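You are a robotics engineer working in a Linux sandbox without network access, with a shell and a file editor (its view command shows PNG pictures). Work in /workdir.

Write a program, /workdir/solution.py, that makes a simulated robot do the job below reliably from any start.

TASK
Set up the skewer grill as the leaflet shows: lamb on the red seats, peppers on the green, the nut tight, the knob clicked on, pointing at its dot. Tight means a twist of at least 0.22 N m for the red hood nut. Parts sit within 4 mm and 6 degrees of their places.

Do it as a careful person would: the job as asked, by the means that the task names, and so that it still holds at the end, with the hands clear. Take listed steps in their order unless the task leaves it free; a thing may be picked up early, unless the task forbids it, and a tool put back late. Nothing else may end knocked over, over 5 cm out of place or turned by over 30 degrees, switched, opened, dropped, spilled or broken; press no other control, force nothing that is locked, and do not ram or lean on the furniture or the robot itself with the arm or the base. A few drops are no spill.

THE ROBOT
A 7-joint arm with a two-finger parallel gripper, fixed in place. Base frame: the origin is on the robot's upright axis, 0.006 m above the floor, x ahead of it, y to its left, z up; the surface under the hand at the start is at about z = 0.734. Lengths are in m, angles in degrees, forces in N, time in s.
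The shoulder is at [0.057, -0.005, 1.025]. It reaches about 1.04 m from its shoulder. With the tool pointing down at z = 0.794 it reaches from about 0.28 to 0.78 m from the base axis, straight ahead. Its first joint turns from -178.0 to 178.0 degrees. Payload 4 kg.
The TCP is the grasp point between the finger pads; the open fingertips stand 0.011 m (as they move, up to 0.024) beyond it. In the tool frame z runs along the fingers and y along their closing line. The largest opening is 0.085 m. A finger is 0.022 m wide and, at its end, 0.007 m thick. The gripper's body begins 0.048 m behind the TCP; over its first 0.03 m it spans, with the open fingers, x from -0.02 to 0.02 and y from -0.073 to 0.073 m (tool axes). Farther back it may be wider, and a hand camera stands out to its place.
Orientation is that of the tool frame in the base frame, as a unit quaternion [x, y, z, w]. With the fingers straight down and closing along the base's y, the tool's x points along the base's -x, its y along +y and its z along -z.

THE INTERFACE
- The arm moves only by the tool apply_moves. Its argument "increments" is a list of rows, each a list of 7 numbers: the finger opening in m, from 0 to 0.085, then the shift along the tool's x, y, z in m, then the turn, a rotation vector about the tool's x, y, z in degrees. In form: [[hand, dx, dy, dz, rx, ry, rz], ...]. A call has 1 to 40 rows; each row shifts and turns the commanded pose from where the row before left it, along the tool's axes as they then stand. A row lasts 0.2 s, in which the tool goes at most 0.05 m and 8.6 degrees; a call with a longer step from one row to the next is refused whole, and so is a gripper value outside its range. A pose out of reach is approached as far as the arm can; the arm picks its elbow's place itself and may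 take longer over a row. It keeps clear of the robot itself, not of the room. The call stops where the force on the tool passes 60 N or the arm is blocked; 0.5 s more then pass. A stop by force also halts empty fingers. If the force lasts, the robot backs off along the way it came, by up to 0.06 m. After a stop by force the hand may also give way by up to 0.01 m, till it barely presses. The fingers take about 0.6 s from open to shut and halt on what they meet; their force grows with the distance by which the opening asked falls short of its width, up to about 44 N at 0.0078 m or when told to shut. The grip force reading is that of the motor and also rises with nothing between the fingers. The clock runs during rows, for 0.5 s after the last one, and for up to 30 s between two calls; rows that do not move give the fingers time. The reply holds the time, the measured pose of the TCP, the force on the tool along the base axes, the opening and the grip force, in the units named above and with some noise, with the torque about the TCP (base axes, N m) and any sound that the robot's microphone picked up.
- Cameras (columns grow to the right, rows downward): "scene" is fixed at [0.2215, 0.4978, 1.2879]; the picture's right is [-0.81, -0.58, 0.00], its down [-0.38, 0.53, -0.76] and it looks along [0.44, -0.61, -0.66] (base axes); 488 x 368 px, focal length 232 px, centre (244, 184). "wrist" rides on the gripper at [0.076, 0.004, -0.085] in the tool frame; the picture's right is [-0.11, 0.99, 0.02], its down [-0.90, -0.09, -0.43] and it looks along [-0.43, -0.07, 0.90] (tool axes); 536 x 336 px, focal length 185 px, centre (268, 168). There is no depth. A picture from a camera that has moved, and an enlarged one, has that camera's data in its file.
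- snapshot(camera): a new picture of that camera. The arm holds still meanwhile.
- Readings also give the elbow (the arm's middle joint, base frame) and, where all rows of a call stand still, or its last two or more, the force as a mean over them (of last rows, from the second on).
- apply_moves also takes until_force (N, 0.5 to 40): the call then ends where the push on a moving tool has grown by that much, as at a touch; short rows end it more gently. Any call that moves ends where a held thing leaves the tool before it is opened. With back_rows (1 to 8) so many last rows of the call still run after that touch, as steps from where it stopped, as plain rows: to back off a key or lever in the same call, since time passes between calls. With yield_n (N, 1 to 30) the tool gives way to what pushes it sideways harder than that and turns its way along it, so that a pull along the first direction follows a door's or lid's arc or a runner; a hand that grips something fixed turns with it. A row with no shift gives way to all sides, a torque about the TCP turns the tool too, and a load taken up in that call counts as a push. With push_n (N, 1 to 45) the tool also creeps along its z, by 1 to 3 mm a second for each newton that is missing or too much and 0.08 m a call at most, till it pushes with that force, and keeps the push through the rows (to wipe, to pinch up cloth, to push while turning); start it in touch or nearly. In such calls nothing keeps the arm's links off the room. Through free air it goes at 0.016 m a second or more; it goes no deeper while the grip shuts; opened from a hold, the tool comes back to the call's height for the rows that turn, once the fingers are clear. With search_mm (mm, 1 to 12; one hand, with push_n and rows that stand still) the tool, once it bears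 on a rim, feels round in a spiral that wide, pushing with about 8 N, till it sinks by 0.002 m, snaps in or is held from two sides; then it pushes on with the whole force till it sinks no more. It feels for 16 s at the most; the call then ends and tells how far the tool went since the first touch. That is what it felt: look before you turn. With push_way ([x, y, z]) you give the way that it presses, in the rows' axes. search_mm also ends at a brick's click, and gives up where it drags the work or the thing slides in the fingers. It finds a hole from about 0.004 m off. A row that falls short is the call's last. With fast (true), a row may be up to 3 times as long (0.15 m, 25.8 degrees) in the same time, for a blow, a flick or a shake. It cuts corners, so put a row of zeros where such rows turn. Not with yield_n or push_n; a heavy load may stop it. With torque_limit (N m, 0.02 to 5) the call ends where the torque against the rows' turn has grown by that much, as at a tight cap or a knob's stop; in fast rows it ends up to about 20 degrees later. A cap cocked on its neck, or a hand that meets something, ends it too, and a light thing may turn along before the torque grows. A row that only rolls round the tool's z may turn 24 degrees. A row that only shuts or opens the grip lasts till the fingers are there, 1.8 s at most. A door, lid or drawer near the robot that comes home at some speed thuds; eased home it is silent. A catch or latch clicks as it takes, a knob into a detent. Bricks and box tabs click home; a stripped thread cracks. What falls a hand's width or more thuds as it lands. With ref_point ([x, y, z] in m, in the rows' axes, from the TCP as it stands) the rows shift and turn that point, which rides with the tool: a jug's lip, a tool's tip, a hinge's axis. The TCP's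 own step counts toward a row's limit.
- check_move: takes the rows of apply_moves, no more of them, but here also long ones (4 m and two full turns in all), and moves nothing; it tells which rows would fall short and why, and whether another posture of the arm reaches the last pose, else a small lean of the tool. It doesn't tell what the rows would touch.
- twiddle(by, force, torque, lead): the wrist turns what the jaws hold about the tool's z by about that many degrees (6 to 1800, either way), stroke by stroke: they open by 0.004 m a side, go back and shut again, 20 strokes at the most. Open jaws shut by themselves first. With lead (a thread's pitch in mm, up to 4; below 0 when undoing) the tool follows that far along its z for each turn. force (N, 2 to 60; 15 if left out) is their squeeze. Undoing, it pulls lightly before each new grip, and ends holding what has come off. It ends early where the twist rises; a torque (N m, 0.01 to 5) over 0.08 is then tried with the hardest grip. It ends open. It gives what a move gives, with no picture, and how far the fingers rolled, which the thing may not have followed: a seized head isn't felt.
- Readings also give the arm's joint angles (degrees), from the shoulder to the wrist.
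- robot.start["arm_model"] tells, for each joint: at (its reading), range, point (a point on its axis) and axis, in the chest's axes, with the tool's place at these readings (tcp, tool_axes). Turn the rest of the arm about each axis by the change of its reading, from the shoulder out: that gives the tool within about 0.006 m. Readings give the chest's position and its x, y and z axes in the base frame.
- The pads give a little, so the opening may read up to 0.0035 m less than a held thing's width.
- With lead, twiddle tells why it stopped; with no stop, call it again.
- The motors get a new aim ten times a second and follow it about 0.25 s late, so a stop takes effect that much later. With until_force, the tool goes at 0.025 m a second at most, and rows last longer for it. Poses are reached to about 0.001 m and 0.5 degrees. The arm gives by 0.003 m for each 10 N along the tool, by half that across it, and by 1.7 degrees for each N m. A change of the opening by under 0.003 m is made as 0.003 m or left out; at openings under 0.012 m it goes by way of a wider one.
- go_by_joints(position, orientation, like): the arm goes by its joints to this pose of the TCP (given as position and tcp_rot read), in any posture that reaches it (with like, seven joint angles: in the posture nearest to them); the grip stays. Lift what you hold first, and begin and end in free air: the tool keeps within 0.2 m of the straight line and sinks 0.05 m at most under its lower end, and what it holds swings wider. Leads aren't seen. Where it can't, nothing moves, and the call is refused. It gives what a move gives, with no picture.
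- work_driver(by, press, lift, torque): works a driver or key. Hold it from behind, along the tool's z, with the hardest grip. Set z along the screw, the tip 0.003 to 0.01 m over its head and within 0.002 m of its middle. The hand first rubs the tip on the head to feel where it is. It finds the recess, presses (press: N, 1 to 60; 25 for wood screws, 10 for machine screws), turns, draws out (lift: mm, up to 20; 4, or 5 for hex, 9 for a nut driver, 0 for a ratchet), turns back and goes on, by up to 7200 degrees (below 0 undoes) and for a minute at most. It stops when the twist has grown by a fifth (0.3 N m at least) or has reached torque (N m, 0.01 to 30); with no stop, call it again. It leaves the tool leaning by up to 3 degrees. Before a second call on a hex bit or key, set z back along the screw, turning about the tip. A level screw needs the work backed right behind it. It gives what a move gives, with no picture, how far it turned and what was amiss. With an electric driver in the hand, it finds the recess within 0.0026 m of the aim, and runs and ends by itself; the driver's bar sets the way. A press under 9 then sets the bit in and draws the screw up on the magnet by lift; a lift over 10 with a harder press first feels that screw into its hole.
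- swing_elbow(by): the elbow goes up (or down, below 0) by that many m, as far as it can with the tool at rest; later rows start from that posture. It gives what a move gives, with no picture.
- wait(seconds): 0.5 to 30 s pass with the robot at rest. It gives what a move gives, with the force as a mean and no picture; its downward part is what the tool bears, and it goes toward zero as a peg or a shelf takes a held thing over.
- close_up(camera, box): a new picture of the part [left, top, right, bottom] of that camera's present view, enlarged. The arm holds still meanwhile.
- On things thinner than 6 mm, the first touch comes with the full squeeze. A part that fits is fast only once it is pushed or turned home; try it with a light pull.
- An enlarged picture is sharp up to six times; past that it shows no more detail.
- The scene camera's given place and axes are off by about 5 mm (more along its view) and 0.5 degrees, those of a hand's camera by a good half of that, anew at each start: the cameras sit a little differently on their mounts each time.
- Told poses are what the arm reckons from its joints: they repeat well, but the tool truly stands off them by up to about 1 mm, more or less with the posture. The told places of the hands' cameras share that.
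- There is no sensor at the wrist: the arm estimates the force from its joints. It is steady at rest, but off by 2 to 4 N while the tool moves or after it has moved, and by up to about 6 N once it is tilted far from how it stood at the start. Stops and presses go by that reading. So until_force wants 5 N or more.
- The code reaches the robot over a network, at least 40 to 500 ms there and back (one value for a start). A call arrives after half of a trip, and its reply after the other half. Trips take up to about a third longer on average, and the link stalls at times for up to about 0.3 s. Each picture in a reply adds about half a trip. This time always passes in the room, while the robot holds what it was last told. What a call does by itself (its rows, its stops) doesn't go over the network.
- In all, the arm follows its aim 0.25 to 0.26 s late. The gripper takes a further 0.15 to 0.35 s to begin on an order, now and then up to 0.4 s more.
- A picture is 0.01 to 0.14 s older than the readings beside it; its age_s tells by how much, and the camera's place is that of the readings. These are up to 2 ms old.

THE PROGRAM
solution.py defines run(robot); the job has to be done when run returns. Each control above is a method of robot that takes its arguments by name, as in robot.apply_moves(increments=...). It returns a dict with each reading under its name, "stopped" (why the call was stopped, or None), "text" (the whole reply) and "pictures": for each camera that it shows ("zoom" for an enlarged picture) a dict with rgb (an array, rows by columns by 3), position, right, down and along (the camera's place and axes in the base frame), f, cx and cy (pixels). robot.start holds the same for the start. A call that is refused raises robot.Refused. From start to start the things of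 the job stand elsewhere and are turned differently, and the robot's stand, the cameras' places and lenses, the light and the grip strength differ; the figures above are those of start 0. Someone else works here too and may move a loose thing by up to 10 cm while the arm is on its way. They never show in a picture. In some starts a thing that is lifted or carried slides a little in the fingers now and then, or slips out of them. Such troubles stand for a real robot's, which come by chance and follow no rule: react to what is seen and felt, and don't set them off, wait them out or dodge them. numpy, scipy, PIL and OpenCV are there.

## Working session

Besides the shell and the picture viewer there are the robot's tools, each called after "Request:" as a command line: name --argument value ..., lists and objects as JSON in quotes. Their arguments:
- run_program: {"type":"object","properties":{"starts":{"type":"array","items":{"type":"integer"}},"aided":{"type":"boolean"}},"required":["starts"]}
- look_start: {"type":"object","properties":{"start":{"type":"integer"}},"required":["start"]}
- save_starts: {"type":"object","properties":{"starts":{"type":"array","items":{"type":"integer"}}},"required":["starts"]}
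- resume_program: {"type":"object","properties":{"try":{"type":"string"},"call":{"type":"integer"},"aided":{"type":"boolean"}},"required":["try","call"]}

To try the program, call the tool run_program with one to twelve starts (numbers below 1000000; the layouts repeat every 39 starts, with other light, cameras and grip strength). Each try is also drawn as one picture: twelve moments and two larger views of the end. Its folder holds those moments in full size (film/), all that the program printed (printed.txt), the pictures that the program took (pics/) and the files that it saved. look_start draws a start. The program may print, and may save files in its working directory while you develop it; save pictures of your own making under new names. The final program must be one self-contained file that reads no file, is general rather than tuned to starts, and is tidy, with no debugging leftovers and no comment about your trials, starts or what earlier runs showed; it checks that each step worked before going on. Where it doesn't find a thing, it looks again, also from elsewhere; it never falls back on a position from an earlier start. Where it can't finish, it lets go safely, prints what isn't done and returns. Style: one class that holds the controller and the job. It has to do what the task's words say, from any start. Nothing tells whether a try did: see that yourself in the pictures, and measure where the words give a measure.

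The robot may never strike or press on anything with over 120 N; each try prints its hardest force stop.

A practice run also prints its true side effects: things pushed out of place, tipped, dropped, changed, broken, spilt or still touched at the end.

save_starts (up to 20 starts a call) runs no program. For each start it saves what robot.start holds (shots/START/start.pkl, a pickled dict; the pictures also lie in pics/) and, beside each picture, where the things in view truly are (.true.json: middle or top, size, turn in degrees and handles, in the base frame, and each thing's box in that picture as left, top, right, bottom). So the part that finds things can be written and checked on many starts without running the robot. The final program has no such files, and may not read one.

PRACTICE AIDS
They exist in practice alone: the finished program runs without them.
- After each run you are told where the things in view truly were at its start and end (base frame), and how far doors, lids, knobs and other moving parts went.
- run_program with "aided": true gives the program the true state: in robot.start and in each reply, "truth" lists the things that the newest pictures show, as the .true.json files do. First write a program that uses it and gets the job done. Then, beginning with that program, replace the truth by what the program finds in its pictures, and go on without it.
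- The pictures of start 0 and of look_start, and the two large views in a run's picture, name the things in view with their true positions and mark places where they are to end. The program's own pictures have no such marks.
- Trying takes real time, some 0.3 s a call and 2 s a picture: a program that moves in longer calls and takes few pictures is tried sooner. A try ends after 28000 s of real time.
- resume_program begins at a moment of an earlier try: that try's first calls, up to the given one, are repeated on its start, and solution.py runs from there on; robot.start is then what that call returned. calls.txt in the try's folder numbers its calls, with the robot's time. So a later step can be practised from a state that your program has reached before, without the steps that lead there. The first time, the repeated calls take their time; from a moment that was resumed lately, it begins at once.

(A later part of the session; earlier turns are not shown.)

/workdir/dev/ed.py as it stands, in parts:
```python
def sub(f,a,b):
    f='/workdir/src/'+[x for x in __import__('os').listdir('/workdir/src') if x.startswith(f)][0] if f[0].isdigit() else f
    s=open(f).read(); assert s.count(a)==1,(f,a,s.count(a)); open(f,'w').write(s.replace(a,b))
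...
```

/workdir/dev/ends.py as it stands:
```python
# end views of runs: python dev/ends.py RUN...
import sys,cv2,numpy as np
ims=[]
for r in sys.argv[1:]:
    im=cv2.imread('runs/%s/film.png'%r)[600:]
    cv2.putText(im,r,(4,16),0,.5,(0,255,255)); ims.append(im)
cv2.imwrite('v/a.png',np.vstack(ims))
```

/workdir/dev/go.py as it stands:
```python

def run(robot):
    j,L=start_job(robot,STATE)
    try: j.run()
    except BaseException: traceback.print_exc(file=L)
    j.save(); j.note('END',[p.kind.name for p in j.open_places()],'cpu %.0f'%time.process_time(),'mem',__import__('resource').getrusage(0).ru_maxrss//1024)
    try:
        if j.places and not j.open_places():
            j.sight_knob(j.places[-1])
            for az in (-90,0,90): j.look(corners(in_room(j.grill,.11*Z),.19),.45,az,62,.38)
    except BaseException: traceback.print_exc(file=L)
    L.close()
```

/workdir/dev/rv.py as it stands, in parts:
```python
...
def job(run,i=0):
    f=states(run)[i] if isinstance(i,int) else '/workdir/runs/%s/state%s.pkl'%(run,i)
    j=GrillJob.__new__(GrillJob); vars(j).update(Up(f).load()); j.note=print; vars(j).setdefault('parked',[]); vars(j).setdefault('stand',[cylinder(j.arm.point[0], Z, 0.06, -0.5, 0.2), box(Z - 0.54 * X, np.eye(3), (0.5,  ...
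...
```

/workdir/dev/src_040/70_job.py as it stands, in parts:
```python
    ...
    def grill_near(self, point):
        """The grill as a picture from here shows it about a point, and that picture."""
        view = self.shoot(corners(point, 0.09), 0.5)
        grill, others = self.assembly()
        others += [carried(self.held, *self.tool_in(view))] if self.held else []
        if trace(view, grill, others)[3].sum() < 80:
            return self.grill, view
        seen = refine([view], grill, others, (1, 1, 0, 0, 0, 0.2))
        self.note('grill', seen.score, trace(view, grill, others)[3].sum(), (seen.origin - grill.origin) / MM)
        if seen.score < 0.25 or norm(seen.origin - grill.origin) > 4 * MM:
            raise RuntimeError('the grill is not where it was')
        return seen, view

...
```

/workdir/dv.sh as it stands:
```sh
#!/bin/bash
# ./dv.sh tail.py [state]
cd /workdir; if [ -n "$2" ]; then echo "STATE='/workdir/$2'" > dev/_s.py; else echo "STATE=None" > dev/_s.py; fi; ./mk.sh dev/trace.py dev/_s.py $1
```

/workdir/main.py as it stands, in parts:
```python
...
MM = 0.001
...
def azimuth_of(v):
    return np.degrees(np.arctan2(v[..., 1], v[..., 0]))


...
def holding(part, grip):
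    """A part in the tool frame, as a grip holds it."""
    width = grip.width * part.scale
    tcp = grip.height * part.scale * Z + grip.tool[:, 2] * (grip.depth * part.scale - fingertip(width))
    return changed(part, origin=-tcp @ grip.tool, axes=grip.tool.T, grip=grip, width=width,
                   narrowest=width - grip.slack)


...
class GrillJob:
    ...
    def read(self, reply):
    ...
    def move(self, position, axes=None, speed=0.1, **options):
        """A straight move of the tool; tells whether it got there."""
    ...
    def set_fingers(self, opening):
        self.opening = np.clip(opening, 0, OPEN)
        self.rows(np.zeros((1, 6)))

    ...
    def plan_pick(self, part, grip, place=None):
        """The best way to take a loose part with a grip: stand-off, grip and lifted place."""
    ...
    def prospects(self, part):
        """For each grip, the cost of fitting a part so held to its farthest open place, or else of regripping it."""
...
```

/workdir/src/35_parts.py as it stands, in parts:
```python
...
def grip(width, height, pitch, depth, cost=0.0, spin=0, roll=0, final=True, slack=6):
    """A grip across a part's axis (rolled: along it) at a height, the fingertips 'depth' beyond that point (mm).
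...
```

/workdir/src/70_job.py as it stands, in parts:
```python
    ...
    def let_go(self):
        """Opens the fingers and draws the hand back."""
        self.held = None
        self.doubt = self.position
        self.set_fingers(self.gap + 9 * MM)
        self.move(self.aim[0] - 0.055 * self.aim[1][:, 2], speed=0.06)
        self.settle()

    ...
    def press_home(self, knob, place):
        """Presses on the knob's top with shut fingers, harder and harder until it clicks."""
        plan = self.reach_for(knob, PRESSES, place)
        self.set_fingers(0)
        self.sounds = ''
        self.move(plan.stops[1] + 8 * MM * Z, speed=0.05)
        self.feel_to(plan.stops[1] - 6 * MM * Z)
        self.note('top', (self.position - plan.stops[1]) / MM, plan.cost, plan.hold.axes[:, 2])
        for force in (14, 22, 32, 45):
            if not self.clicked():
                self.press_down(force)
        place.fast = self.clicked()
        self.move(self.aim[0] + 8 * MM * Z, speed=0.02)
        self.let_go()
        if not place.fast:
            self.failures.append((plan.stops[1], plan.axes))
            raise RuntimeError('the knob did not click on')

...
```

View /workdir/v/a.png

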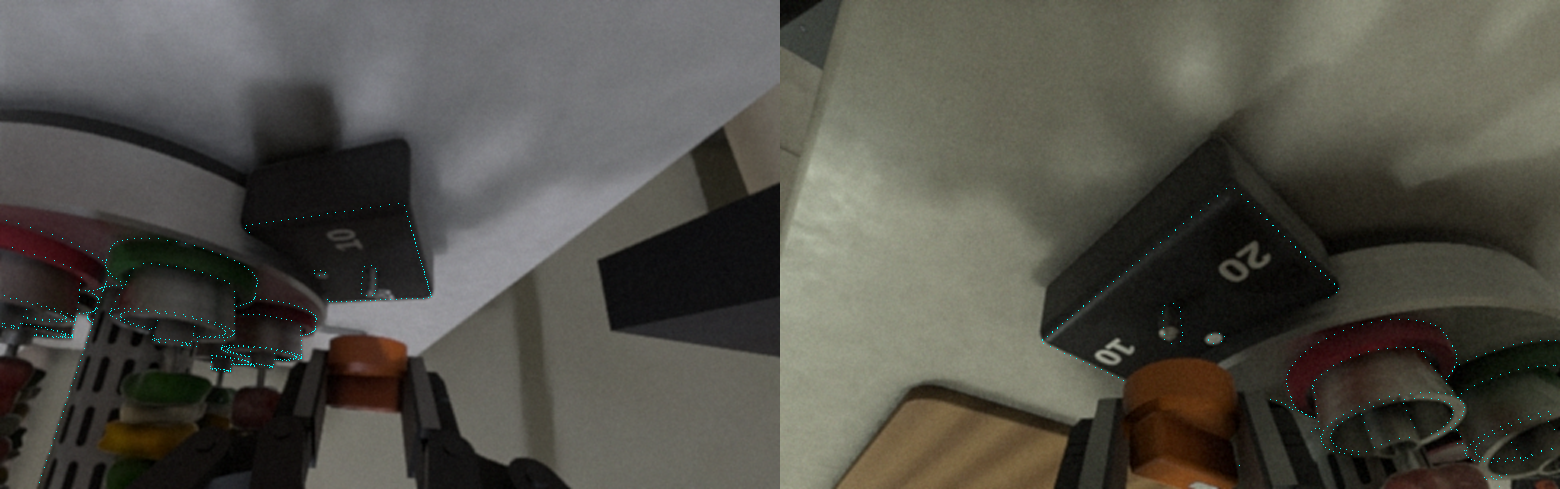

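```bash
cd /workdir; sed -i 's/if seen.score < 0.25 or norm(seen.origin - grill.origin) > 4 \* MM:/if seen.score < 0.22 - 0.01 * self.setbacks or norm(seen.origin - grill.origin) > 4 * MM:/' src/70_job.py; grep -c "0.22 - 0.01" src/70_job.py; python final.py; ./dv.sh dev/go.py
```

```text
1
2187 lines; over 120: 0
```

Request:
run_program --starts '[104,105,107,108,110,112]'

```text
start 104: the program ran to its end; ended at 1611 s after 989 calls; force stops 0; side effects: none; picture: runs/055_start104/film.png
truly, at the start (base frame, m): skewer grill middle [0.579, 0.192, 0.844], turned -85.0 degrees; drip cup middle [0.43, 0.528, 0.751], turned 121.0 degrees; drip cup middle [0.435, 0.357, 0.76], turned -106.0 degrees; drip cup middle [0.449, 0.303, 0.76], turned -17.0 degrees; drip cup middle [0.484, 0.481, 0.76], turned -18.0 degrees; drip cup middle [0.535, 0.388, 0.76], turned -113.0 degrees; drip cup middle [0.56, 0.333, 0.76], turned 30.0 degrees; lamb skewer middle [0.705, -0.147, 0.817], turned -92.0 degrees; pepper skewer middle [0.708, -0.019, 0.817], turned -111.0 degrees; lamb skewer middle [0.651, -0.087, 0.76], turned -17.0 degrees; pepper skewer middle [0.75, -0.195, 0.752], turned -17.0 degrees; lamb skewer middle [0.705, -0.104, 0.817], turned -92.0 degrees; pepper skewer middle [0.597, -0.291, 0.751], turned 58.0 degrees; heater guard middle [0.711, 0.438, 0.798], turned -82.0 degrees; grill hood middle [0.437, -0.131, 0.76], turned 175.0 degrees; red hood nut middle [0.677, 0.368, 0.756], turned 0.0 degrees
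truly, at the end (base frame, m): skewer grill middle [0.579, 0.192, 0.844], turned -85.0 degrees; drip cup middle [0.549, 0.221, 0.789], turned -108.0 degrees; drip cup middle [0.609, 0.135, 0.789], turned -176.0 degrees; drip cup middle [0.659, 0.169, 0.789], turned 175.0 degrees; drip cup middle [0.555, 0.16, 0.789], turned -32.0 degrees; drip cup middle [0.599, 0.255, 0.789], turned -91.0 degrees; drip cup middle [0.654, 0.229, 0.789], turned 4.0 degrees; lamb skewer middle [0.612, 0.133, 0.849], turned -53.0 degrees; pepper skewer middle [0.661, 0.166, 0.849], turned -89.0 degrees; lamb skewer middle [0.654, 0.233, 0.849], turned 23.0 degrees; pepper skewer middle [0.552, 0.157, 0.849], turned 45.0 degrees; lamb skewer middle [0.552, 0.224, 0.849], turned -71.0 degrees; pepper skewer middle [0.598, 0.259, 0.849], turned 56.0 degrees; heater guard middle [0.604, 0.193, 0.836], turned -70.0 degrees; grill hood middle [0.603, 0.194, 0.929], turned -133.0 degrees; red hood nut middle [0.604, 0.194, 0.954], turned 36.0 degrees
Mishap: the cup was not gripped.
The grill is set up.

start 105: the program ran to its end; ended at 1402 s after 893 calls; force stops 0; side effects: none; picture: runs/055_start105/film.png
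truly, at the start (base frame, m): skewer grill middle [0.543, 0.136, 0.851], turned -118.0 degrees; drip cup middle [0.494, 0.505, 0.759], turned -72.0 degrees; drip cup middle [0.488, 0.393, 0.759], turned -50.0 degrees; drip cup middle [0.474, 0.294, 0.759], turned 24.0 degrees; drip cup middle [0.622, 0.458, 0.759], turned 24.0 degrees; drip cup middle [0.551, 0.373, 0.759], turned -178.0 degrees; drip cup middle [0.599, 0.273, 0.759], turned 95.0 degrees; lamb skewer middle [0.702, -0.1, 0.75], turned 8.0 degrees; pepper skewer middle [0.552, -0.207, 0.762], turned 148.0 degrees; lamb skewer middle [0.624, -0.112, 0.821], turned -126.0 degrees; pepper skewer middle [0.66, -0.248, 0.751], turned 15.0 degrees; lamb skewer middle [0.613, -0.156, 0.821], turned -103.0 degrees; pepper skewer middle [0.721, -0.338, 0.751], turned -57.0 degrees; heater guard middle [0.821, 0.391, 0.801], turned 73.0 degrees; grill hood middle [0.358, -0.18, 0.76], turned 142.0 degrees; red hood nut middle [0.673, 0.365, 0.755], turned 23.0 degrees
truly, at the end (base frame, m): skewer grill middle [0.543, 0.136, 0.851], turned -118.0 degrees; drip cup middle [0.501, 0.12, 0.791], turned -128.0 degrees; drip cup middle [0.536, 0.066, 0.791], turned 112.0 degrees; drip cup middle [0.601, 0.067, 0.791], turned -12.0 degrees; drip cup middle [0.532, 0.181, 0.791], turned -22.0 degrees; drip cup middle [0.599, 0.181, 0.791], turned -42.0 degrees; drip cup middle [0.632, 0.126, 0.791], turned 79.0 degrees; lamb skewer middle [0.534, 0.062, 0.856], turned 135.0 degrees; pepper skewer middle [0.6, 0.186, 0.856], turned -91.0 degrees; lamb skewer middle [0.531, 0.184, 0.856], turned 107.0 degrees; pepper skewer middle [0.598, 0.07, 0.856], turned 55.0 degrees; lamb skewer middle [0.633, 0.131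, 0.856], turned -83.0 degrees; pepper skewer middle [0.501, 0.125, 0.856], turned 21.0 degrees; heater guard middle [0.566, 0.123, 0.842], turned 105.0 degrees; grill hood middle [0.567, 0.122, 0.943], turned -157.0 degrees; red hood nut middle [0.567, 0.123, 0.97], turned -59.0 degrees
The grill is set up.

start 107: the program ran to its end; ended at 2319 s after 1193 calls; force stops 0; side effects: none; picture: runs/055_start107/film.png
truly, at the start (base frame, m): skewer grill middle [0.501, 0.148, 0.854], turned -72.0 degrees; drip cup middle [0.512, 0.328, 0.765], turned 8.0 degrees; drip cup middle [0.399, 0.382, 0.765], turned -51.0 degrees; drip cup middle [0.394, 0.299, 0.765], turned 99.0 degrees; drip cup middle [0.47, 0.48, 0.765], turned -172.0 degrees; drip cup middle [0.453, 0.357, 0.765], turned -119.0 degrees; drip cup middle [0.367, 0.469, 0.765], turned 149.0 degrees; lamb skewer middle [0.64, 0.014, 0.825], turned -105.0 degrees; pepper skewer middle [0.721, -0.115, 0.757], turned 162.0 degrees; lamb skewer middle [0.696, -0.042, 0.759], turned 175.0 degrees; pepper skewer middle [0.662, -0.165, 0.825], turned -83.0 degrees; lamb skewer middle [0.652, -0.077, 0.825], turned -116.0 degrees; pepper skewer middle [0.741, -0.153, 0.757], turned -39.0 degrees; heater guard middle [0.629, 0.558, 0.805], turned -84.0 degrees; grill hood middle [0.508, -0.122, 0.765], turned -163.0 degrees; red hood nut middle [0.602, 0.351, 0.761], turned 95.0 degrees
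truly, at the end (base frame, m): skewer grill middle [0.501, 0.148, 0.854], turned -72.0 degrees; drip cup middle [0.588, 0.143, 0.795], turned 14.0 degrees; drip cup middle [0.545, 0.096, 0.795], turned -119.0 degrees; drip cup middle [0.464, 0.17, 0.795], turned -112.0 degrees; drip cup middle [0.569, 0.202, 0.795], turned -106.0 degrees; drip cup middle [0.483, 0.109, 0.795], turned -36.0 degrees; lamb skewer middle [0.546, 0.092, 0.859], turned -80.0 degrees; pepper skewer middle [0.482, 0.104, 0.858], turned 130.0 degrees; lamb skewer middle [0.466, 0.165, 0.858], turned -178.0 degrees; pepper skewer middle [0.589, 0.14, 0.859], turned -43.0 degrees; lamb skewer middle [0.566, 0.2, 0.859], turned -111.0 degrees; heater guard middle [0.525, 0.155, 0.845], turned -141.0 degrees; grill hood middle [0.527, 0.156, 0.943], turned -105.0 degrees; red hood nut middle [0.526, 0.155, 0.969], turned 60.0 degrees; orange timer knob middle [0.405, 0.117, 0.783], turned -73.0 degrees; skewer board middle [0.528, -0.115, 0.759], turned -83.0 degrees
Mishap: the cup was not gripped.
Mishap: the knob cannot be fitted as it is held.
Mishap: the knob cannot be fitted as it is held.
The grill is set up.

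start 108: the program ran to its end; ended at 2136 s after 1063 calls; force stops 0; side effects: none; picture: runs/055_start108/film.png
truly, at the start (base frame, m): skewer grill middle [0.518, 0.14, 0.849], turned -99.0 degrees; drip cup middle [0.499, 0.521, 0.763], turned -20.0 degrees; drip cup middle [0.481, 0.435, 0.763], turned 14.0 degrees; drip cup middle [0.43, 0.378, 0.763], turned 74.0 degrees; drip cup middle [0.556, 0.461, 0.763], turned 179.0 degrees; drip cup middle [0.536, 0.406, 0.763], turned -73.0 degrees; drip cup middle [0.492, 0.349, 0.763], turned 35.0 degrees; lamb skewer middle [0.584, -0.223, 0.821], turned -133.0 degrees; pepper skewer middle [0.664, -0.207, 0.754], turned -175.0 degrees; lamb skewer middle [0.618, -0.092, 0.821], turned -105.0 degrees; pepper skewer middle [0.63, -0.05, 0.821], turned -105.0 degrees; lamb skewer middle [0.606, -0.135, 0.821], turned -105.0 degrees; pepper skewer middle [0.621, -0.303, 0.754], turned -14.0 degrees; heater guard middle [0.691, 0.468, 0.811], turned -37.0 degrees; grill hood middle [0.448, -0.153, 0.762], turned -116.0 degrees; red hood nut middle [0.585, 0.378, 0.758], turned 86.0 degrees
truly, at the end (base frame, m): skewer grill middle [0.518, 0.14, 0.849], turned -100.0 degrees; drip cup middle [0.591, 0.096, 0.792], turned -54.0 degrees; drip cup middle [0.485, 0.115, 0.792], turned 30.0 degrees; drip cup middle [0.533, 0.075, 0.792], turned -102.0 degrees; drip cup middle [0.602, 0.157, 0.792], turned 40.0 degrees; lamb skewer middle [0.533, 0.071, 0.854], turned -101.0 degrees; pepper skewer middle [0.483, 0.111, 0.854], turned 63.0 degrees; lamb skewer middle [0.494, 0.18, 0.854], turned 120.0 degrees; pepper skewer middle [0.589, 0.098, 0.854], turned 83.0 degrees; lamb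 skewer middle [0.603, 0.162, 0.854], turned -69.0 degrees; pepper skewer middle [0.552, 0.202, 0.854], turned -94.0 degrees; heater guard middle [0.543, 0.136, 0.84], turned -96.0 degrees; grill hood middle [0.543, 0.136, 0.937], turned -75.0 degrees; red hood nut middle [0.543, 0.136, 0.962], turned 167.0 degrees; orange timer knob middle [0.42, 0.157, 0.78], turned -101.0 degrees; skewer board middle [0.48, -0.126, 0.756], turned -105.0 degrees
Mishap: the pepper skewer slipped out of the fingers.
Mishap: no knob can be gripped.
The grill is set up.

start 110: the program ran to its end; ended at 1545 s after 1016 calls; force stops 0; side effects: none; picture: runs/055_start110/film.png
truly, at the start (base frame, m): skewer grill middle [0.475, 0.222, 0.845], turned -103.0 degrees; drip cup middle [0.391, 0.572, 0.76], turned 5.0 degrees; drip cup middle [0.38, 0.46, 0.76], turned -44.0 degrees; drip cup middle [0.386, 0.389, 0.76], turned 30.0 degrees; drip cup middle [0.473, 0.541, 0.76], turned 56.0 degrees; drip cup middle [0.459, 0.474, 0.76], turned -78.0 degrees; drip cup middle [0.444, 0.404, 0.76], turned -90.0 degrees; lamb skewer middle [0.733, 0.026, 0.752], turned 93.0 degrees; pepper skewer middle [0.584, -0.061, 0.817], turned -92.0 degrees; lamb skewer middle [0.587, 0.027, 0.817], turned -92.0 degrees; pepper skewer middle [0.583, -0.103, 0.817], turned -92.0 degrees; lamb skewer middle [0.655, -0.03, 0.75], turned -25.0 degrees; pepper skewer middle [0.518, -0.185, 0.755], turned 35.0 degrees; heater guard middle [0.603, 0.601, 0.797], turned -177.0 degrees; grill hood middle [0.463, -0.027, 0.759], turned -87.0 degrees; red hood nut middle [0.619, 0.399, 0.756], turned 169.0 degrees
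truly, at the end (base frame, m): skewer grill middle [0.458, 0.224, 0.845], turned -102.0 degrees; drip cup middle [0.466, 0.162, 0.793], turned 103.0 degrees; drip cup middle [0.423, 0.2, 0.788], turned -85.0 degrees; drip cup middle [0.436, 0.26, 0.788], turned 85.0 degrees; drip cup middle [0.493, 0.281, 0.79], turned 39.0 degrees; lamb skewer middle [0.45, 0.178, 0.85], turned 99.0 degrees; pepper skewer middle [0.483, 0.286, 0.851], turned 120.0 degrees; lamb skewer middle [0.435, 0.264, 0.849], turned 15.0 degrees; pepper skewer middle [0.419, 0.2, 0.849], turned 145.0 degrees; heater guard middle [0.481, 0.218, 0.836], turned -147.0 degrees; grill hood middle [0.483, 0.219, 0.93], turned -31.0 degrees; red hood nut middle [0.482, 0.219, 0.955], turned 3.0 degrees; orange timer knob middle [0.363, 0.244, 0.777], turned -102.0 degrees
Mishap: the lamb skewer is not where it was.
Mishap: the fingers met something over the nut.
Not done: cup, cup, cup, cup, cup, cup, hood, nut, knob

start 112: the program ran to its end; ended at 1702 s after 921 calls; force stops 0; side effects: none; picture: runs/055_start112/film.png
truly, at the start (base frame, m): skewer grill middle [0.489, 0.178, 0.87], turned -75.0 degrees; drip cup middle [0.334, 0.462, 0.773], turned 59.0 degrees; drip cup middle [0.351, 0.4, 0.773], turned 57.0 degrees; drip cup middle [0.379, 0.324, 0.773], turned 135.0 degrees; drip cup middle [0.423, 0.533, 0.773], turned 136.0 degrees; drip cup middle [0.429, 0.421, 0.773], turned 63.0 degrees; drip cup middle [0.486, 0.375, 0.773], turned 67.0 degrees; lamb skewer middle [0.672, -0.094, 0.838], turned -79.0 degrees; pepper skewer middle [0.645, 0.048, 0.838], turned -79.0 degrees; lamb skewer middle [0.577, -0.048, 0.774], turned -14.0 degrees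; pepper skewer middle [0.752, -0.105, 0.765], turned 174.0 degrees; lamb skewer middle [0.797, 0.016, 0.764], turned -48.0 degrees; pepper skewer middle [0.618, -0.179, 0.776], turned 5.0 degrees; heater guard middle [0.559, 0.581, 0.826], turned 133.0 degrees; grill hood middle [0.415, -0.108, 0.774], turned -77.0 degrees; red hood nut middle [0.626, 0.431, 0.768], turned 157.0 degrees
truly, at the end (base frame, m): skewer grill middle [0.489, 0.178, 0.87], turned -75.0 degrees; drip cup middle [0.533, 0.119, 0.807], turned -107.0 degrees; drip cup middle [0.498, 0.25, 0.807], turned 125.0 degrees; drip cup middle [0.564, 0.233, 0.807], turned 128.0 degrees; drip cup middle [0.449, 0.202, 0.807], turned -65.0 degrees; drip cup middle [0.467, 0.137, 0.807], turned -156.0 degrees; drip cup middle [0.581, 0.168, 0.807], turned 47.0 degrees; lamb skewer middle [0.564, 0.228, 0.875], turned 156.0 degrees; pepper skewer middle [0.584, 0.166, 0.875], turned -43.0 degrees; lamb skewer middle [0.533, 0.115, 0.875], turned 170.0 degrees; pepper skewer middle [0.469, 0.133, 0.875], turned -154.0 degrees; lamb skewer middle [0.452, 0.206, 0.875], turned -119.0 degrees; pepper skewer middle [0.499, 0.255, 0.875], turned -79.0 degrees; heater guard middle [0.514, 0.185, 0.86], turned 144.0 degrees; grill hood middle [0.515, 0.185, 0.966], turned 5.0 degrees; red hood nut middle [0.516, 0.185, 0.993], turned -159.0 degrees
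The grill is set up.
```

```bash
cd /workdir; ./lg 055_start110 | cut -c1-170; ./lg 055_start107 055_start108 | grep -v "torque grew\|went\|searched\|top \|height" | cut -c1-170 | tail -40
```

```text
== 055_start110 2119/1545 refused 2
#88 16 parts gri:0.00/0 boa:0.37/0 lam:0.47/2 lam:0.42/89
  ok: cup@88 cup@115 cup@140 cup@166 cup@192 cup@219 gua@245 lam@278 pep@317 pep@355 lam@393 pep*@431 +p pep@476 lam*@518
#523 pregrasp 0.33 0.1 [-0.033 0.025 -0.006]
#523 MISHAP the lamb is not where it was
  ok: +l lam*@573 +l lam@616 hoo@676 nut@713
call 739 {'went': [0.0, 0.0, -0.0002]} F [-3.8, -4.4, 10.3]
#740 searched 1.85
#748 MISHAP the fingers met something over the nut
call 921 {'row 7: the torque grew by the amount asked'} F [-0.8, -2.4, 0.8]
call 925 {'row 3: the torque grew by the amount asked'} F [0.5, -2.0, -1.1]
call 929 {'row 3: the torque grew by the amount asked'} F [0.1, -2.8, -0.1]
  ok: kno@934
#953 hold 0.83 [1. 0. -0.8] [-0.1 3. -0.]
#957 height 10.19
call 958 {'row 6: sank', 'went': [-0.0038, 0.0009, -0.0087]} F [1.3, -1.0, 3.7]
#959 searched 1.45
#975 pointer 0.72 [0.1 -0.6 1.4] 0.37
#981 top [0.471 0.315 0.374] 3.43 [-0.375 0. -0.927]
call 986 {'row 5: the held thing left the tool'} F [1.6, -1.3, -1.5]
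#1014 END ['cup', 'cup', 'cup', 'cup', 'cup', 'cup', 'hood', 'nut', 'knob'] cpu 230 mem 727
== 055_start107 2819/2271 refused 1
#90 16 parts gri:0.00/0
  ok: cup@90 cup@117 cup@143 cup@171
#186 MISHAP the cup was not gripped
  ok: +c cup@235 cup@260 cup@287 gua@315 lam@344 pep@382
#407 hold 0.42 [-0.29 -0.744 0.236] [0. -0. -0.]
  ok: lam@421 lam@458 pep*@496 +p pep@539 pep*@577
#596 hold 0.16 [-1.8 -0.7 -0.1] [-0. 0. 0.]
  ok: +p pep@628 hoo@691 nut@729
  ok: kno@893
#905 MISHAP the knob cannot be fitted as it is held
  ok: +k kno@983
#994 MISHAP the knob cannot be fitted as it is held
  ok: +k kno@1072
#1087 hold 0.79 [0.454 -0.382 0.1] [1.1 3.2 -0.7]
#1116 pointer 0.67 [-0.101 -0.214 0.435] 1.21
#1157 END [] cpu 267 mem 737
#1171 pointer 0.7 [0.01 0.152 -0.666] 0.53
== 055_start108 3281/2090 refused 5
#148 15 parts gri:0.00/0
  ok: cup@148 cup@173 cup@198 cup@222 cup@249 cup@276 gua@300 lam@330 pep@371 lam@410 lam@447 pep@483 pep*@521
call 535 go_by_joints {'stopped': 'the held thing left the tool'} F [1.2, 1.1, 0.3]
#535 MISHAP the pepper slipped out of the fingers
  ok: +p pep@644
  ok: hoo@705 nut@743
#886 MISHAP no knob can be gripped
  ok: +k kno@934
#959 grill 0.36 544 [1.8 1.3 0.]
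#981 pointer 0.73 [-0.1 0.6 1.1] 1.17
#1023 END [] cpu 850 mem 912
#1035 pointer 0.76 [-0.086 0.241 -0.298] 1.02
```

```bash
cd /workdir; ./tx2 054_start91 0 0; ./tx2 055_start110 744 750;  ./tx2 055_start110 976 1014; ./lg -a 748 830 055_start110 | cut -c1-120;  ./lg -a 930 1014 055_start110 | cut -c1-200; python dev/ends.py 055_start110
```

```text
745 go_by_joints 1062.5 [0.5012,0.216,1.0425] [0.8,-1.7,-2.9]  0.0416 0.0
746 (1,[0.0436,0.0,0.0,0.0,0.0,0.0,0.0])} 1063.8 [0.5011,0.2159,1.0426] [0.9,-1.6,-2.9]  0.0444 0.0
748 (11,[0.0436,0.0,-0.0,0.0048,0.0,0.0,0.0]),'until_force':6} 1065.4 [0.5008,0.2161,1.0337] [0.2,-3.0,-0.2]  0.0444 0.0
749 go_by_joints 1073.9 [0.4659,0.1522,1.1069] [0.8,-2.0,0.3]  0.0444 0.1
750 wait{'seconds':0.5} 1075.0 [0.466,0.1521,1.1067] [0.8,-2.3,0.2]  0.0444 0.0
976 go_by_joints 1492.8 [0.3587,0.2473,0.9366] [0.9,-0.9,-1.7]  0.0204 0.2
977 go_by_joints 1494.1 [0.359,0.2471,0.8765] [1.9,0.4,1.8]  0.0204 0.1
978 (1,[0.012,0.0,0.0,0.0,0.0,0.0,0.0])} 1495.3 [0.3589,0.247,0.8765] [1.8,0.3,1.7]  0.0124 0.1
979 (1,[0.0,0.0,0.0,0.0,0.0,0.0,0.0])} 1496.7 [0.3589,0.247,0.8765] [1.8,0.3,1.8]  0.0 28.3
980 (6,[0.0,-0.0005,-0.0,0.0096,0.0,0.0,0.0])} 1498.5 [0.3823,0.2421,0.8238] [2.0,-1.4,1.7]  0.0 28.3
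981 (8,[0.0,0.0007,0.0,0.0016,0.0,0.0,0.0]),'until_force':6} 1500.6 [0.3833,0.2421,0.8167] [0.5,-2.8,0.8]  0.0 28.2
982 (6,[0.0,0.0,0.0,0.0,0.0,0.0,0.0]),'push_n':14,'push_way':[0.37482100807107965,0.0048433976 1502.5 [0.3835,0.2426,0.8164] [0.6,-3.2,15.4]  0.0 28.8
983 (6,[0.0,0.0,0.0,0.0,0.0,0.0,0.0]),'push_n':22,'push_way':[0.37778345728230583,-0.001840372 1504.3 [0.3832,0.2421,0.8154] [0.2,-3.7,19.8] snap 0.0 29.0
984 (3,[0.0,-0.001,0.0,-0.0025,0.0,0.0,0.0])} 1505.5 [0.3827,0.2427,0.8154] [2.6,-3.7,3.6]  0.0 29.6
985 (1,[0.009,0.0,0.0,0.0,0.0,0.0,0.0])} 1507.7 [0.3826,0.2421,0.8143] [0.8,-2.0,0.4]  0.0112 20.4
986 (5,[0.009,0.0,0.0,-0.011,0.0,0.0,0.0])} 1509.2 [0.3626,0.2455,0.8674] [1.6,-1.3,-1.5]  0.01 0.9
987 wait{'seconds':0.5} 1510.3 [0.3628,0.2456,0.8675] [1.7,-1.3,-1.4]  0.0096 0.1
988 go_by_joints 1512.1 [0.3371,0.2515,0.9328] [1.5,-0.6,0.2]  0.0096 0.1
989 go_by_joints 1516.6 [0.4239,0.2271,1.1049] [-0.8,-1.5,-1.0]  0.0096 0.0
990 wait{'seconds':0.5} 1517.7 [0.4239,0.227,1.1051] [-0.8,-1.3,-0.7]  0.0096 0.1
995 go_by_joints 1524.8 [0.4734,0.2689,1.1102] [0.4,-2.0,0.0]  0.0096 0.0
996 wait{'seconds':0.5} 1525.9 [0.4732,0.2688,1.1102] [0.4,-1.9,-0.1]  0.0096 0.0
1001 go_by_joints 1528.8 [0.5053,0.1854,1.1152] [-0.6,-0.5,0.1]  0.0096 0.1
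1002 wait{'seconds':0.5} 1529.9 [0.5053,0.1857,1.1149] [-0.4,-0.5,0.0]  0.0096 0.1
1007 go_by_joints 1533.0 [0.5127,0.0824,1.0821] [0.2,-1.4,-1.1]  0.0096 0.1
1008 wait{'seconds':0.5} 1534.1 [0.5128,0.0825,1.0822] [0.2,-1.4,-1.0]  0.0096 0.0
1013 go_by_joints 1543.9 [0.4083,0.2414,1.1807] [2.3,-1.0,-0.1]  0.0096 0.0
1014 wait{'seconds':0.5} 1545.0 [0.4085,0.2412,1.1805] [2.4,-1.1,0.1]  0.0096 0.0
== 055_start110 2119/1545 refused 0
#748 MISHAP the fingers met something over the nut
#772 inspect 0.5 [0.666 0.387 0.] -0.04
#772 sits nut 0.73 [-0. 0.3 1.6] 0.93
#800 sits nut 0.81 [-0.5 1.3 1.3] 1.58
call 921 apply_moves {'stopped': 'stopped in row 7: the torque grew by the amount asked; the commanded pose is now the m
call 925 apply_moves {'stopped': 'stopped in row 3: the torque grew by the amount asked; the commanded pose is now the m
call 929 apply_moves {'stopped': 'stopped in row 3: the torque grew by the amount asked; the commanded pose is now the m
== 055_start110 2119/1545 refused 0
#934 sits nut 0.73 [-0.5 1.2 0.6] 0.11
#934 PLAN knob [0.568 0.414 0.743] -6.62 [0.127 0. 0.032] [-0.342 0. -0.94]
#941 pregrasp 0.79 0.76 [-0.302 -0.862 -0.064]
#948 hold 0.85 [0.13 -0.748 -0.603] [0.6 2.6 0.3]
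#953 hold 0.83 [1. 0. -0.8] [-0.1 3. -0.]
#954 grill 0.55 366 [0.8 -1.1 -0.]
call 957 apply_moves {'stopped': 'touch'} F [0.5, -1.5, 0.1]
#957 height 10.19
call 958 apply_moves {'stopped': 'stopped in row 6: it sank and bears again, or is held from two sides; the commanded pose is now the measured one', 'the tool went since the first touch': [-0.0038, 0.
call 959 apply_moves {'stopped': 'touch'} F [-0.2, -2.3, 3.2]
#959 searched 1.45
#963 sits knob 0.69 [-0.664 -0.808 0.478] 2.0
#975 pointer 0.72 [0.1 -0.6 1.4] 0.37
call 981 apply_moves {'stopped': 'touch'} F [0.5, -2.8, 0.8]
#981 top [0.471 0.315 0.374] 3.43 [-0.375 0. -0.927]
call 983 apply_moves {'heard': 'snap'} F [0.2, -3.7, 19.8]
call 986 apply_moves {'stopped': 'stopped in row 5: the held thing left the tool; the commanded pose is now the measured one'} F [1.6, -1.3, -1.5]
#1012 sits cup 0.15 [-0.7 -1. 1.] 1.22
#1012 sits cup 0.09 [-1.2 0.9 0.7] 1.09
#1012 sits cup 0.14 [-1.1 1.4 0.9] 4.0
#1012 sits cup 0.12 [-3.9 -0.5 -0.4] 1.11
#1012 sits cup 0.08 [-1.5 -0.8 0.3] 0.88
#1012 sits cup 0.19 [-2.3 -1.1 0.1] 1.91
#1012 sits hood 0.09 [-2. 0.2 -0.7] 0.1
#1012 sits nut 0.16 [-5.4 0.3 -0.2] 4.23
#1012 sits knob 0.04 [-1.5 2. 1.6] 1.45
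#1014 END ['cup', 'cup', 'cup', 'cup', 'cup', 'cup', 'hood', 'nut', 'knob'] cpu 230 mem 727
```

View /workdir/v/a.png

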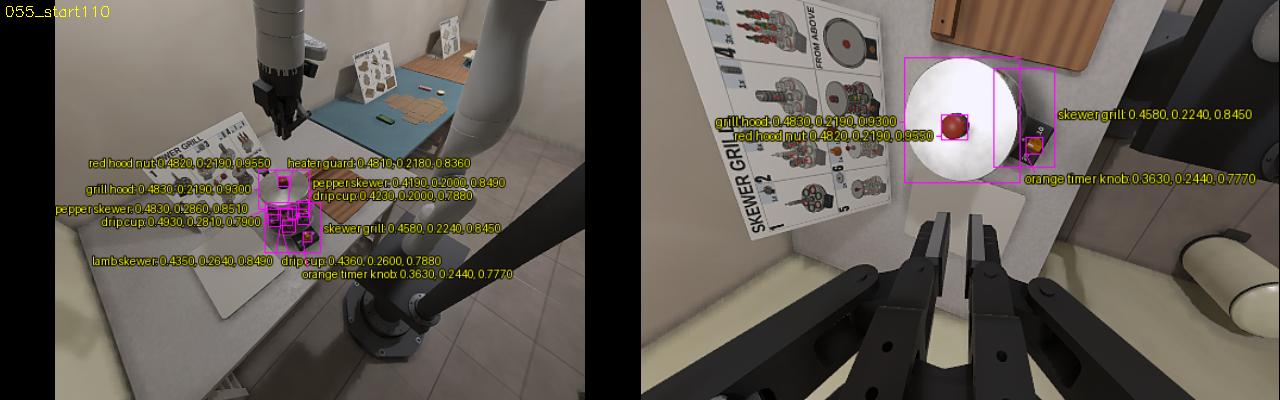

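```bash
cd /workdir; cat > /tmp/e.py <<'E'
exec(open('dev/ed.py').read())
sub('70',"        self.move(self.aim[0] + 8 * MM * Z, speed=0.02)\n","        self.move(self.aim[0] + 0.03 * Z, speed=0.02)  # up to half of this only takes the load off the arm\n")
sub('70','''        self.doubt = self.position
        self.set_fingers(self.gap + 9 * MM)
''','''        self.doubt = self.position
        self.set_fingers(max(self.gap + 9 * MM, 13 * MM))  # narrower openings are reached by closing in again
''')
E
grep -q "takes the load off" src/70_job.py || python /tmp/e.py; python final.py; ./lg -a 893 1100 055_start107 | grep "PLAN\|hold\|found\|pregr" | cut -c1-120; sed -n '/^KNOB = /,/^PARTS/p' src/35_parts.py; cat > /tmp/p.py <<'E'
exec(open('/workdir/dev/rv.py').read())
j=job('055_start107','0893')
for part in j.loose:
        place,opts=j.prospects(part); print(part.kind.name,part.origin,azimuth_of(part.axes[:,0]))
        for o in opts:
            if o.grip.final: h=holding(part,o.grip); print('   ',h.axes[:,2],h.axes[:,0],round(o.grip.cost,1),o.grip.width,'fit %.1f'%o.cost,bool(o.place),'pick %.1f'%j.plan_pick(part,o.grip).cost) if o.place else 0
E
python /tmp/p.py
```

```text
2187 lines; over 120: 0
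#893 PLAN knob [0.572 0.458 0.749] -1.6 [0.127 0. 0.032] [-0.342 0. -0.94]
#898 pregrasp 0.59 0.61 [0.131 0.037 -0.237]
#905 hold 0.74 [-0.365 0.046 0.215] [-0.918 0.389 0.263]
#935 found knob [0.454 0.357 0.761] 0.76 1
#983 PLAN knob [0.453 0.357 0.749] -2.09 [0.127 0. 0.032] [-0.342 0. -0.94]
#987 pregrasp 0.76 0.71 [-0.001 -0.028 0.029]
#994 hold 0.83 [-0.017 -0.234 0.065] [0.5 2.4 0.8]
#1024 found knob [0.513 0.328 0.76] 0.76 1
#1072 PLAN knob [0.513 0.328 0.749] -1.84 [0.127 0. 0.032] [-0.53 0. -0.848]
#1080 pregrasp 0.85 0.78 [-0.022 -0.017 0.009]
#1087 hold 0.79 [0.454 -0.382 0.1] [1.1 3.2 -0.7]
#1093 hold 0.81 [0.232 0.232 -0.211] [-1.4 0.2 -0.6]
KNOB = kind_of(
    name='knob', colours=[VIVID, WOOD], size=0.014, round=False, spacing=1.5 * MM, middle=11 * MM * Z,
    shape=[turned([(0, 0), (16, 0), (16, 11), (14, 13), (0, 13)], drawn='contour'),
           block((-14.5, -5.5, 10), (14.5, 5.5, 26), 'contour'),
           block((2.2, -1.6, 26.3), (13.2, 1.6, 26.4), 'contour')],
    paint=np.vstack([band(ORANGE, 14, [2, 10], 8), patch(ORANGE, np.arange(-11, -3), 0, 26),
                     patch(PALE, np.arange(4, 12), 0, 26), band(ORANGE, 11, [0], 5, 180)]),
    grips=[low_grip(11, 22, pitch, 14, cost=abs(pitch) / 20, spin=spin)
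           for pitch in (-20, 0, 12, 20, 30) for spin in (0, 180)]
    + [low_grip(32, 16, pitch, 2, cost=3 + pitch / 20, spin=spin * side)
       for pitch in (24, 32, 42) for spin in (45, 60, 72, 84) for side in (-1, 1)]
    + side_grips(32, 7, 4, 1, turns(12)) + end_grips(26, 5, 11, turns(12)),
    entry=12, hull=[(16, 0, 26)], step=1.5, sure=0.6,
    rests=[(0, 11, [0], turns(24)), (28, 14, turns(6), turns(18)), (100, 15, turns(12), turns(12)),
           (125, 13, turns(18), [-90, 90]), (180, 15, [0], turns(12) / 2)])
PRESSES = [press(26, pitch, spin) for pitch in (12, 22, 32, 42) for spin in range(-90, 91, 18)]
PARTS = LAMB, PEPPER, HOOD, GUARD, KNOB, NUT, CUP
knob [0.572 0.458 0.749] 114.96365685504368
    [-0.342  0.    -0.94 ] [-0.94   0.     0.342] 1.0 0.011 fit 4.9 True pick 1.9
    [-0.407  0.    -0.914] [-0.646  0.707  0.288] 4.2 0.032 fit 3.0 True pick 5.6
    [-0.407  0.    -0.914] [-0.646 -0.707  0.288] 4.2 0.032 fit 3.6 True pick inf
    [-0.407  0.    -0.914] [-0.457  0.866  0.203] 4.2 0.032 fit 2.1 True pick 5.9
    [-0.407  0.    -0.914] [-0.457 -0.866  0.203] 4.2 0.032 fit 2.6 True pick inf
    [-0.407  0.    -0.914] [-0.282  0.951  0.126] 4.2 0.032 fit 14.9 True pick 5.5
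    [-0.407  0.    -0.914] [-0.282 -0.951  0.126] 4.2 0.032 fit 15.4 True pick inf
    [-0.53   0.    -0.848] [-0.6    0.707  0.375] 4.6 0.032 fit 3.8 True pick inf
    [-0.53   0.    -0.848] [-0.6   -0.707  0.375] 4.6 0.032 fit 4.3 True pick inf
    [-0.53   0.    -0.848] [-0.424  0.866  0.265] 4.6 0.032 fit 1.5 True pick 10.7
    [-0.53   0.    -0.848] [-0.424 -0.866  0.265] 4.6 0.032 fit 1.9 True pick inf
    [-0.53   0.    -0.848] [-0.262  0.951  0.164] 4.6 0.032 fit 1.6 True pick 7.1
    [-0.53   0.    -0.848] [-0.262 -0.951  0.164] 4.6 0.032 fit 1.9 True pick inf
    [-0.669  0.    -0.743] [-0.525  0.707  0.473] 5.1 0.032 fit 4.5 True pick inf
    [-0.669  0.    -0.743] [-0.372  0.866  0.335] 5.1 0.032 fit 1.4 True pick inf
    [-0.669  0.    -0.743] [-0.372 -0.866  0.335] 5.1 0.032 fit 1.8 True pick inf
    [-0.669  0.    -0.743] [-0.23   0.951  0.207] 5.1 0.032 fit 1.2 True pick 6.6
    [-0.669  0.    -0.743] [-0.23  -0.951  0.207] 5.1 0.032 fit 1.4 True pick inf
    [-0.669  0.    -0.743] [-0.078  0.995  0.07 ] 5.1 0.032 fit 3.1 True pick 6.8
    [-0.669  0.    -0.743] [-0.078 -0.995  0.07 ] 5.1 0.032 fit 3.3 True pick inf
```

```bash
cd /workdir && ls && ls src && wc -l src/*.py solution.py && ls runs | tail -20
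```

```text
__pycache__
base.py
dev
dv.sh
final.py
lg
main.py
mk.sh
pics
runs
shots
solution.py
src
start0
tools.py
tx
tx2
v
00_head.py
10_geometry.py
20_pictures.py
30_shapes.py
35_parts.py
40_fit.py
45_search.py
50_arm.py
60_survey.py
65_plan.py
70_job.py
    38 src/00_head.py
   250 src/10_geometry.py
   118 src/20_pictures.py
    89 src/30_shapes.py
   183 src/35_parts.py
    97 src/40_fit.py
   420 src/45_search.py
   314 src/50_arm.py
   195 src/60_survey.py
   125 src/65_plan.py
   371 src/70_job.py
  2186 solution.py
  4386 total
051_start84
052_start84
053_start88
053_start89
053_start91
053_start92
053_start93
053_start94
054_start101
054_start103
054_start91
054_start96
054_start97
054_start99
055_start104
055_start105
055_start107
055_start108
055_start110
055_start112
```

```bash
cd /workdir && grep -n "failures" src/*.py | head -30; grep -n "def prospects" src/*.py; grep -n "cannot be fitted" src/*.py
```

```text
src/50_arm.py:78:        self.places, self.failures, self.parked = [], [], []
src/65_plan.py:38:        for position, tried in self.failures:
src/70_job.py:22:            self.failures.append((plan.stops[1], plan.axes))
src/70_job.py:46:            self.failures.append((position, axes))
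src/70_job.py:188:            self.failures.append((position, axes))
src/70_job.py:262:            self.failures.append((plan.stops[1], plan.axes))
src/65_plan.py:70:    def prospects(self, part):
src/70_job.py:150:        excuse = f'the {place.kind.name} cannot be fitted as it is held'
```

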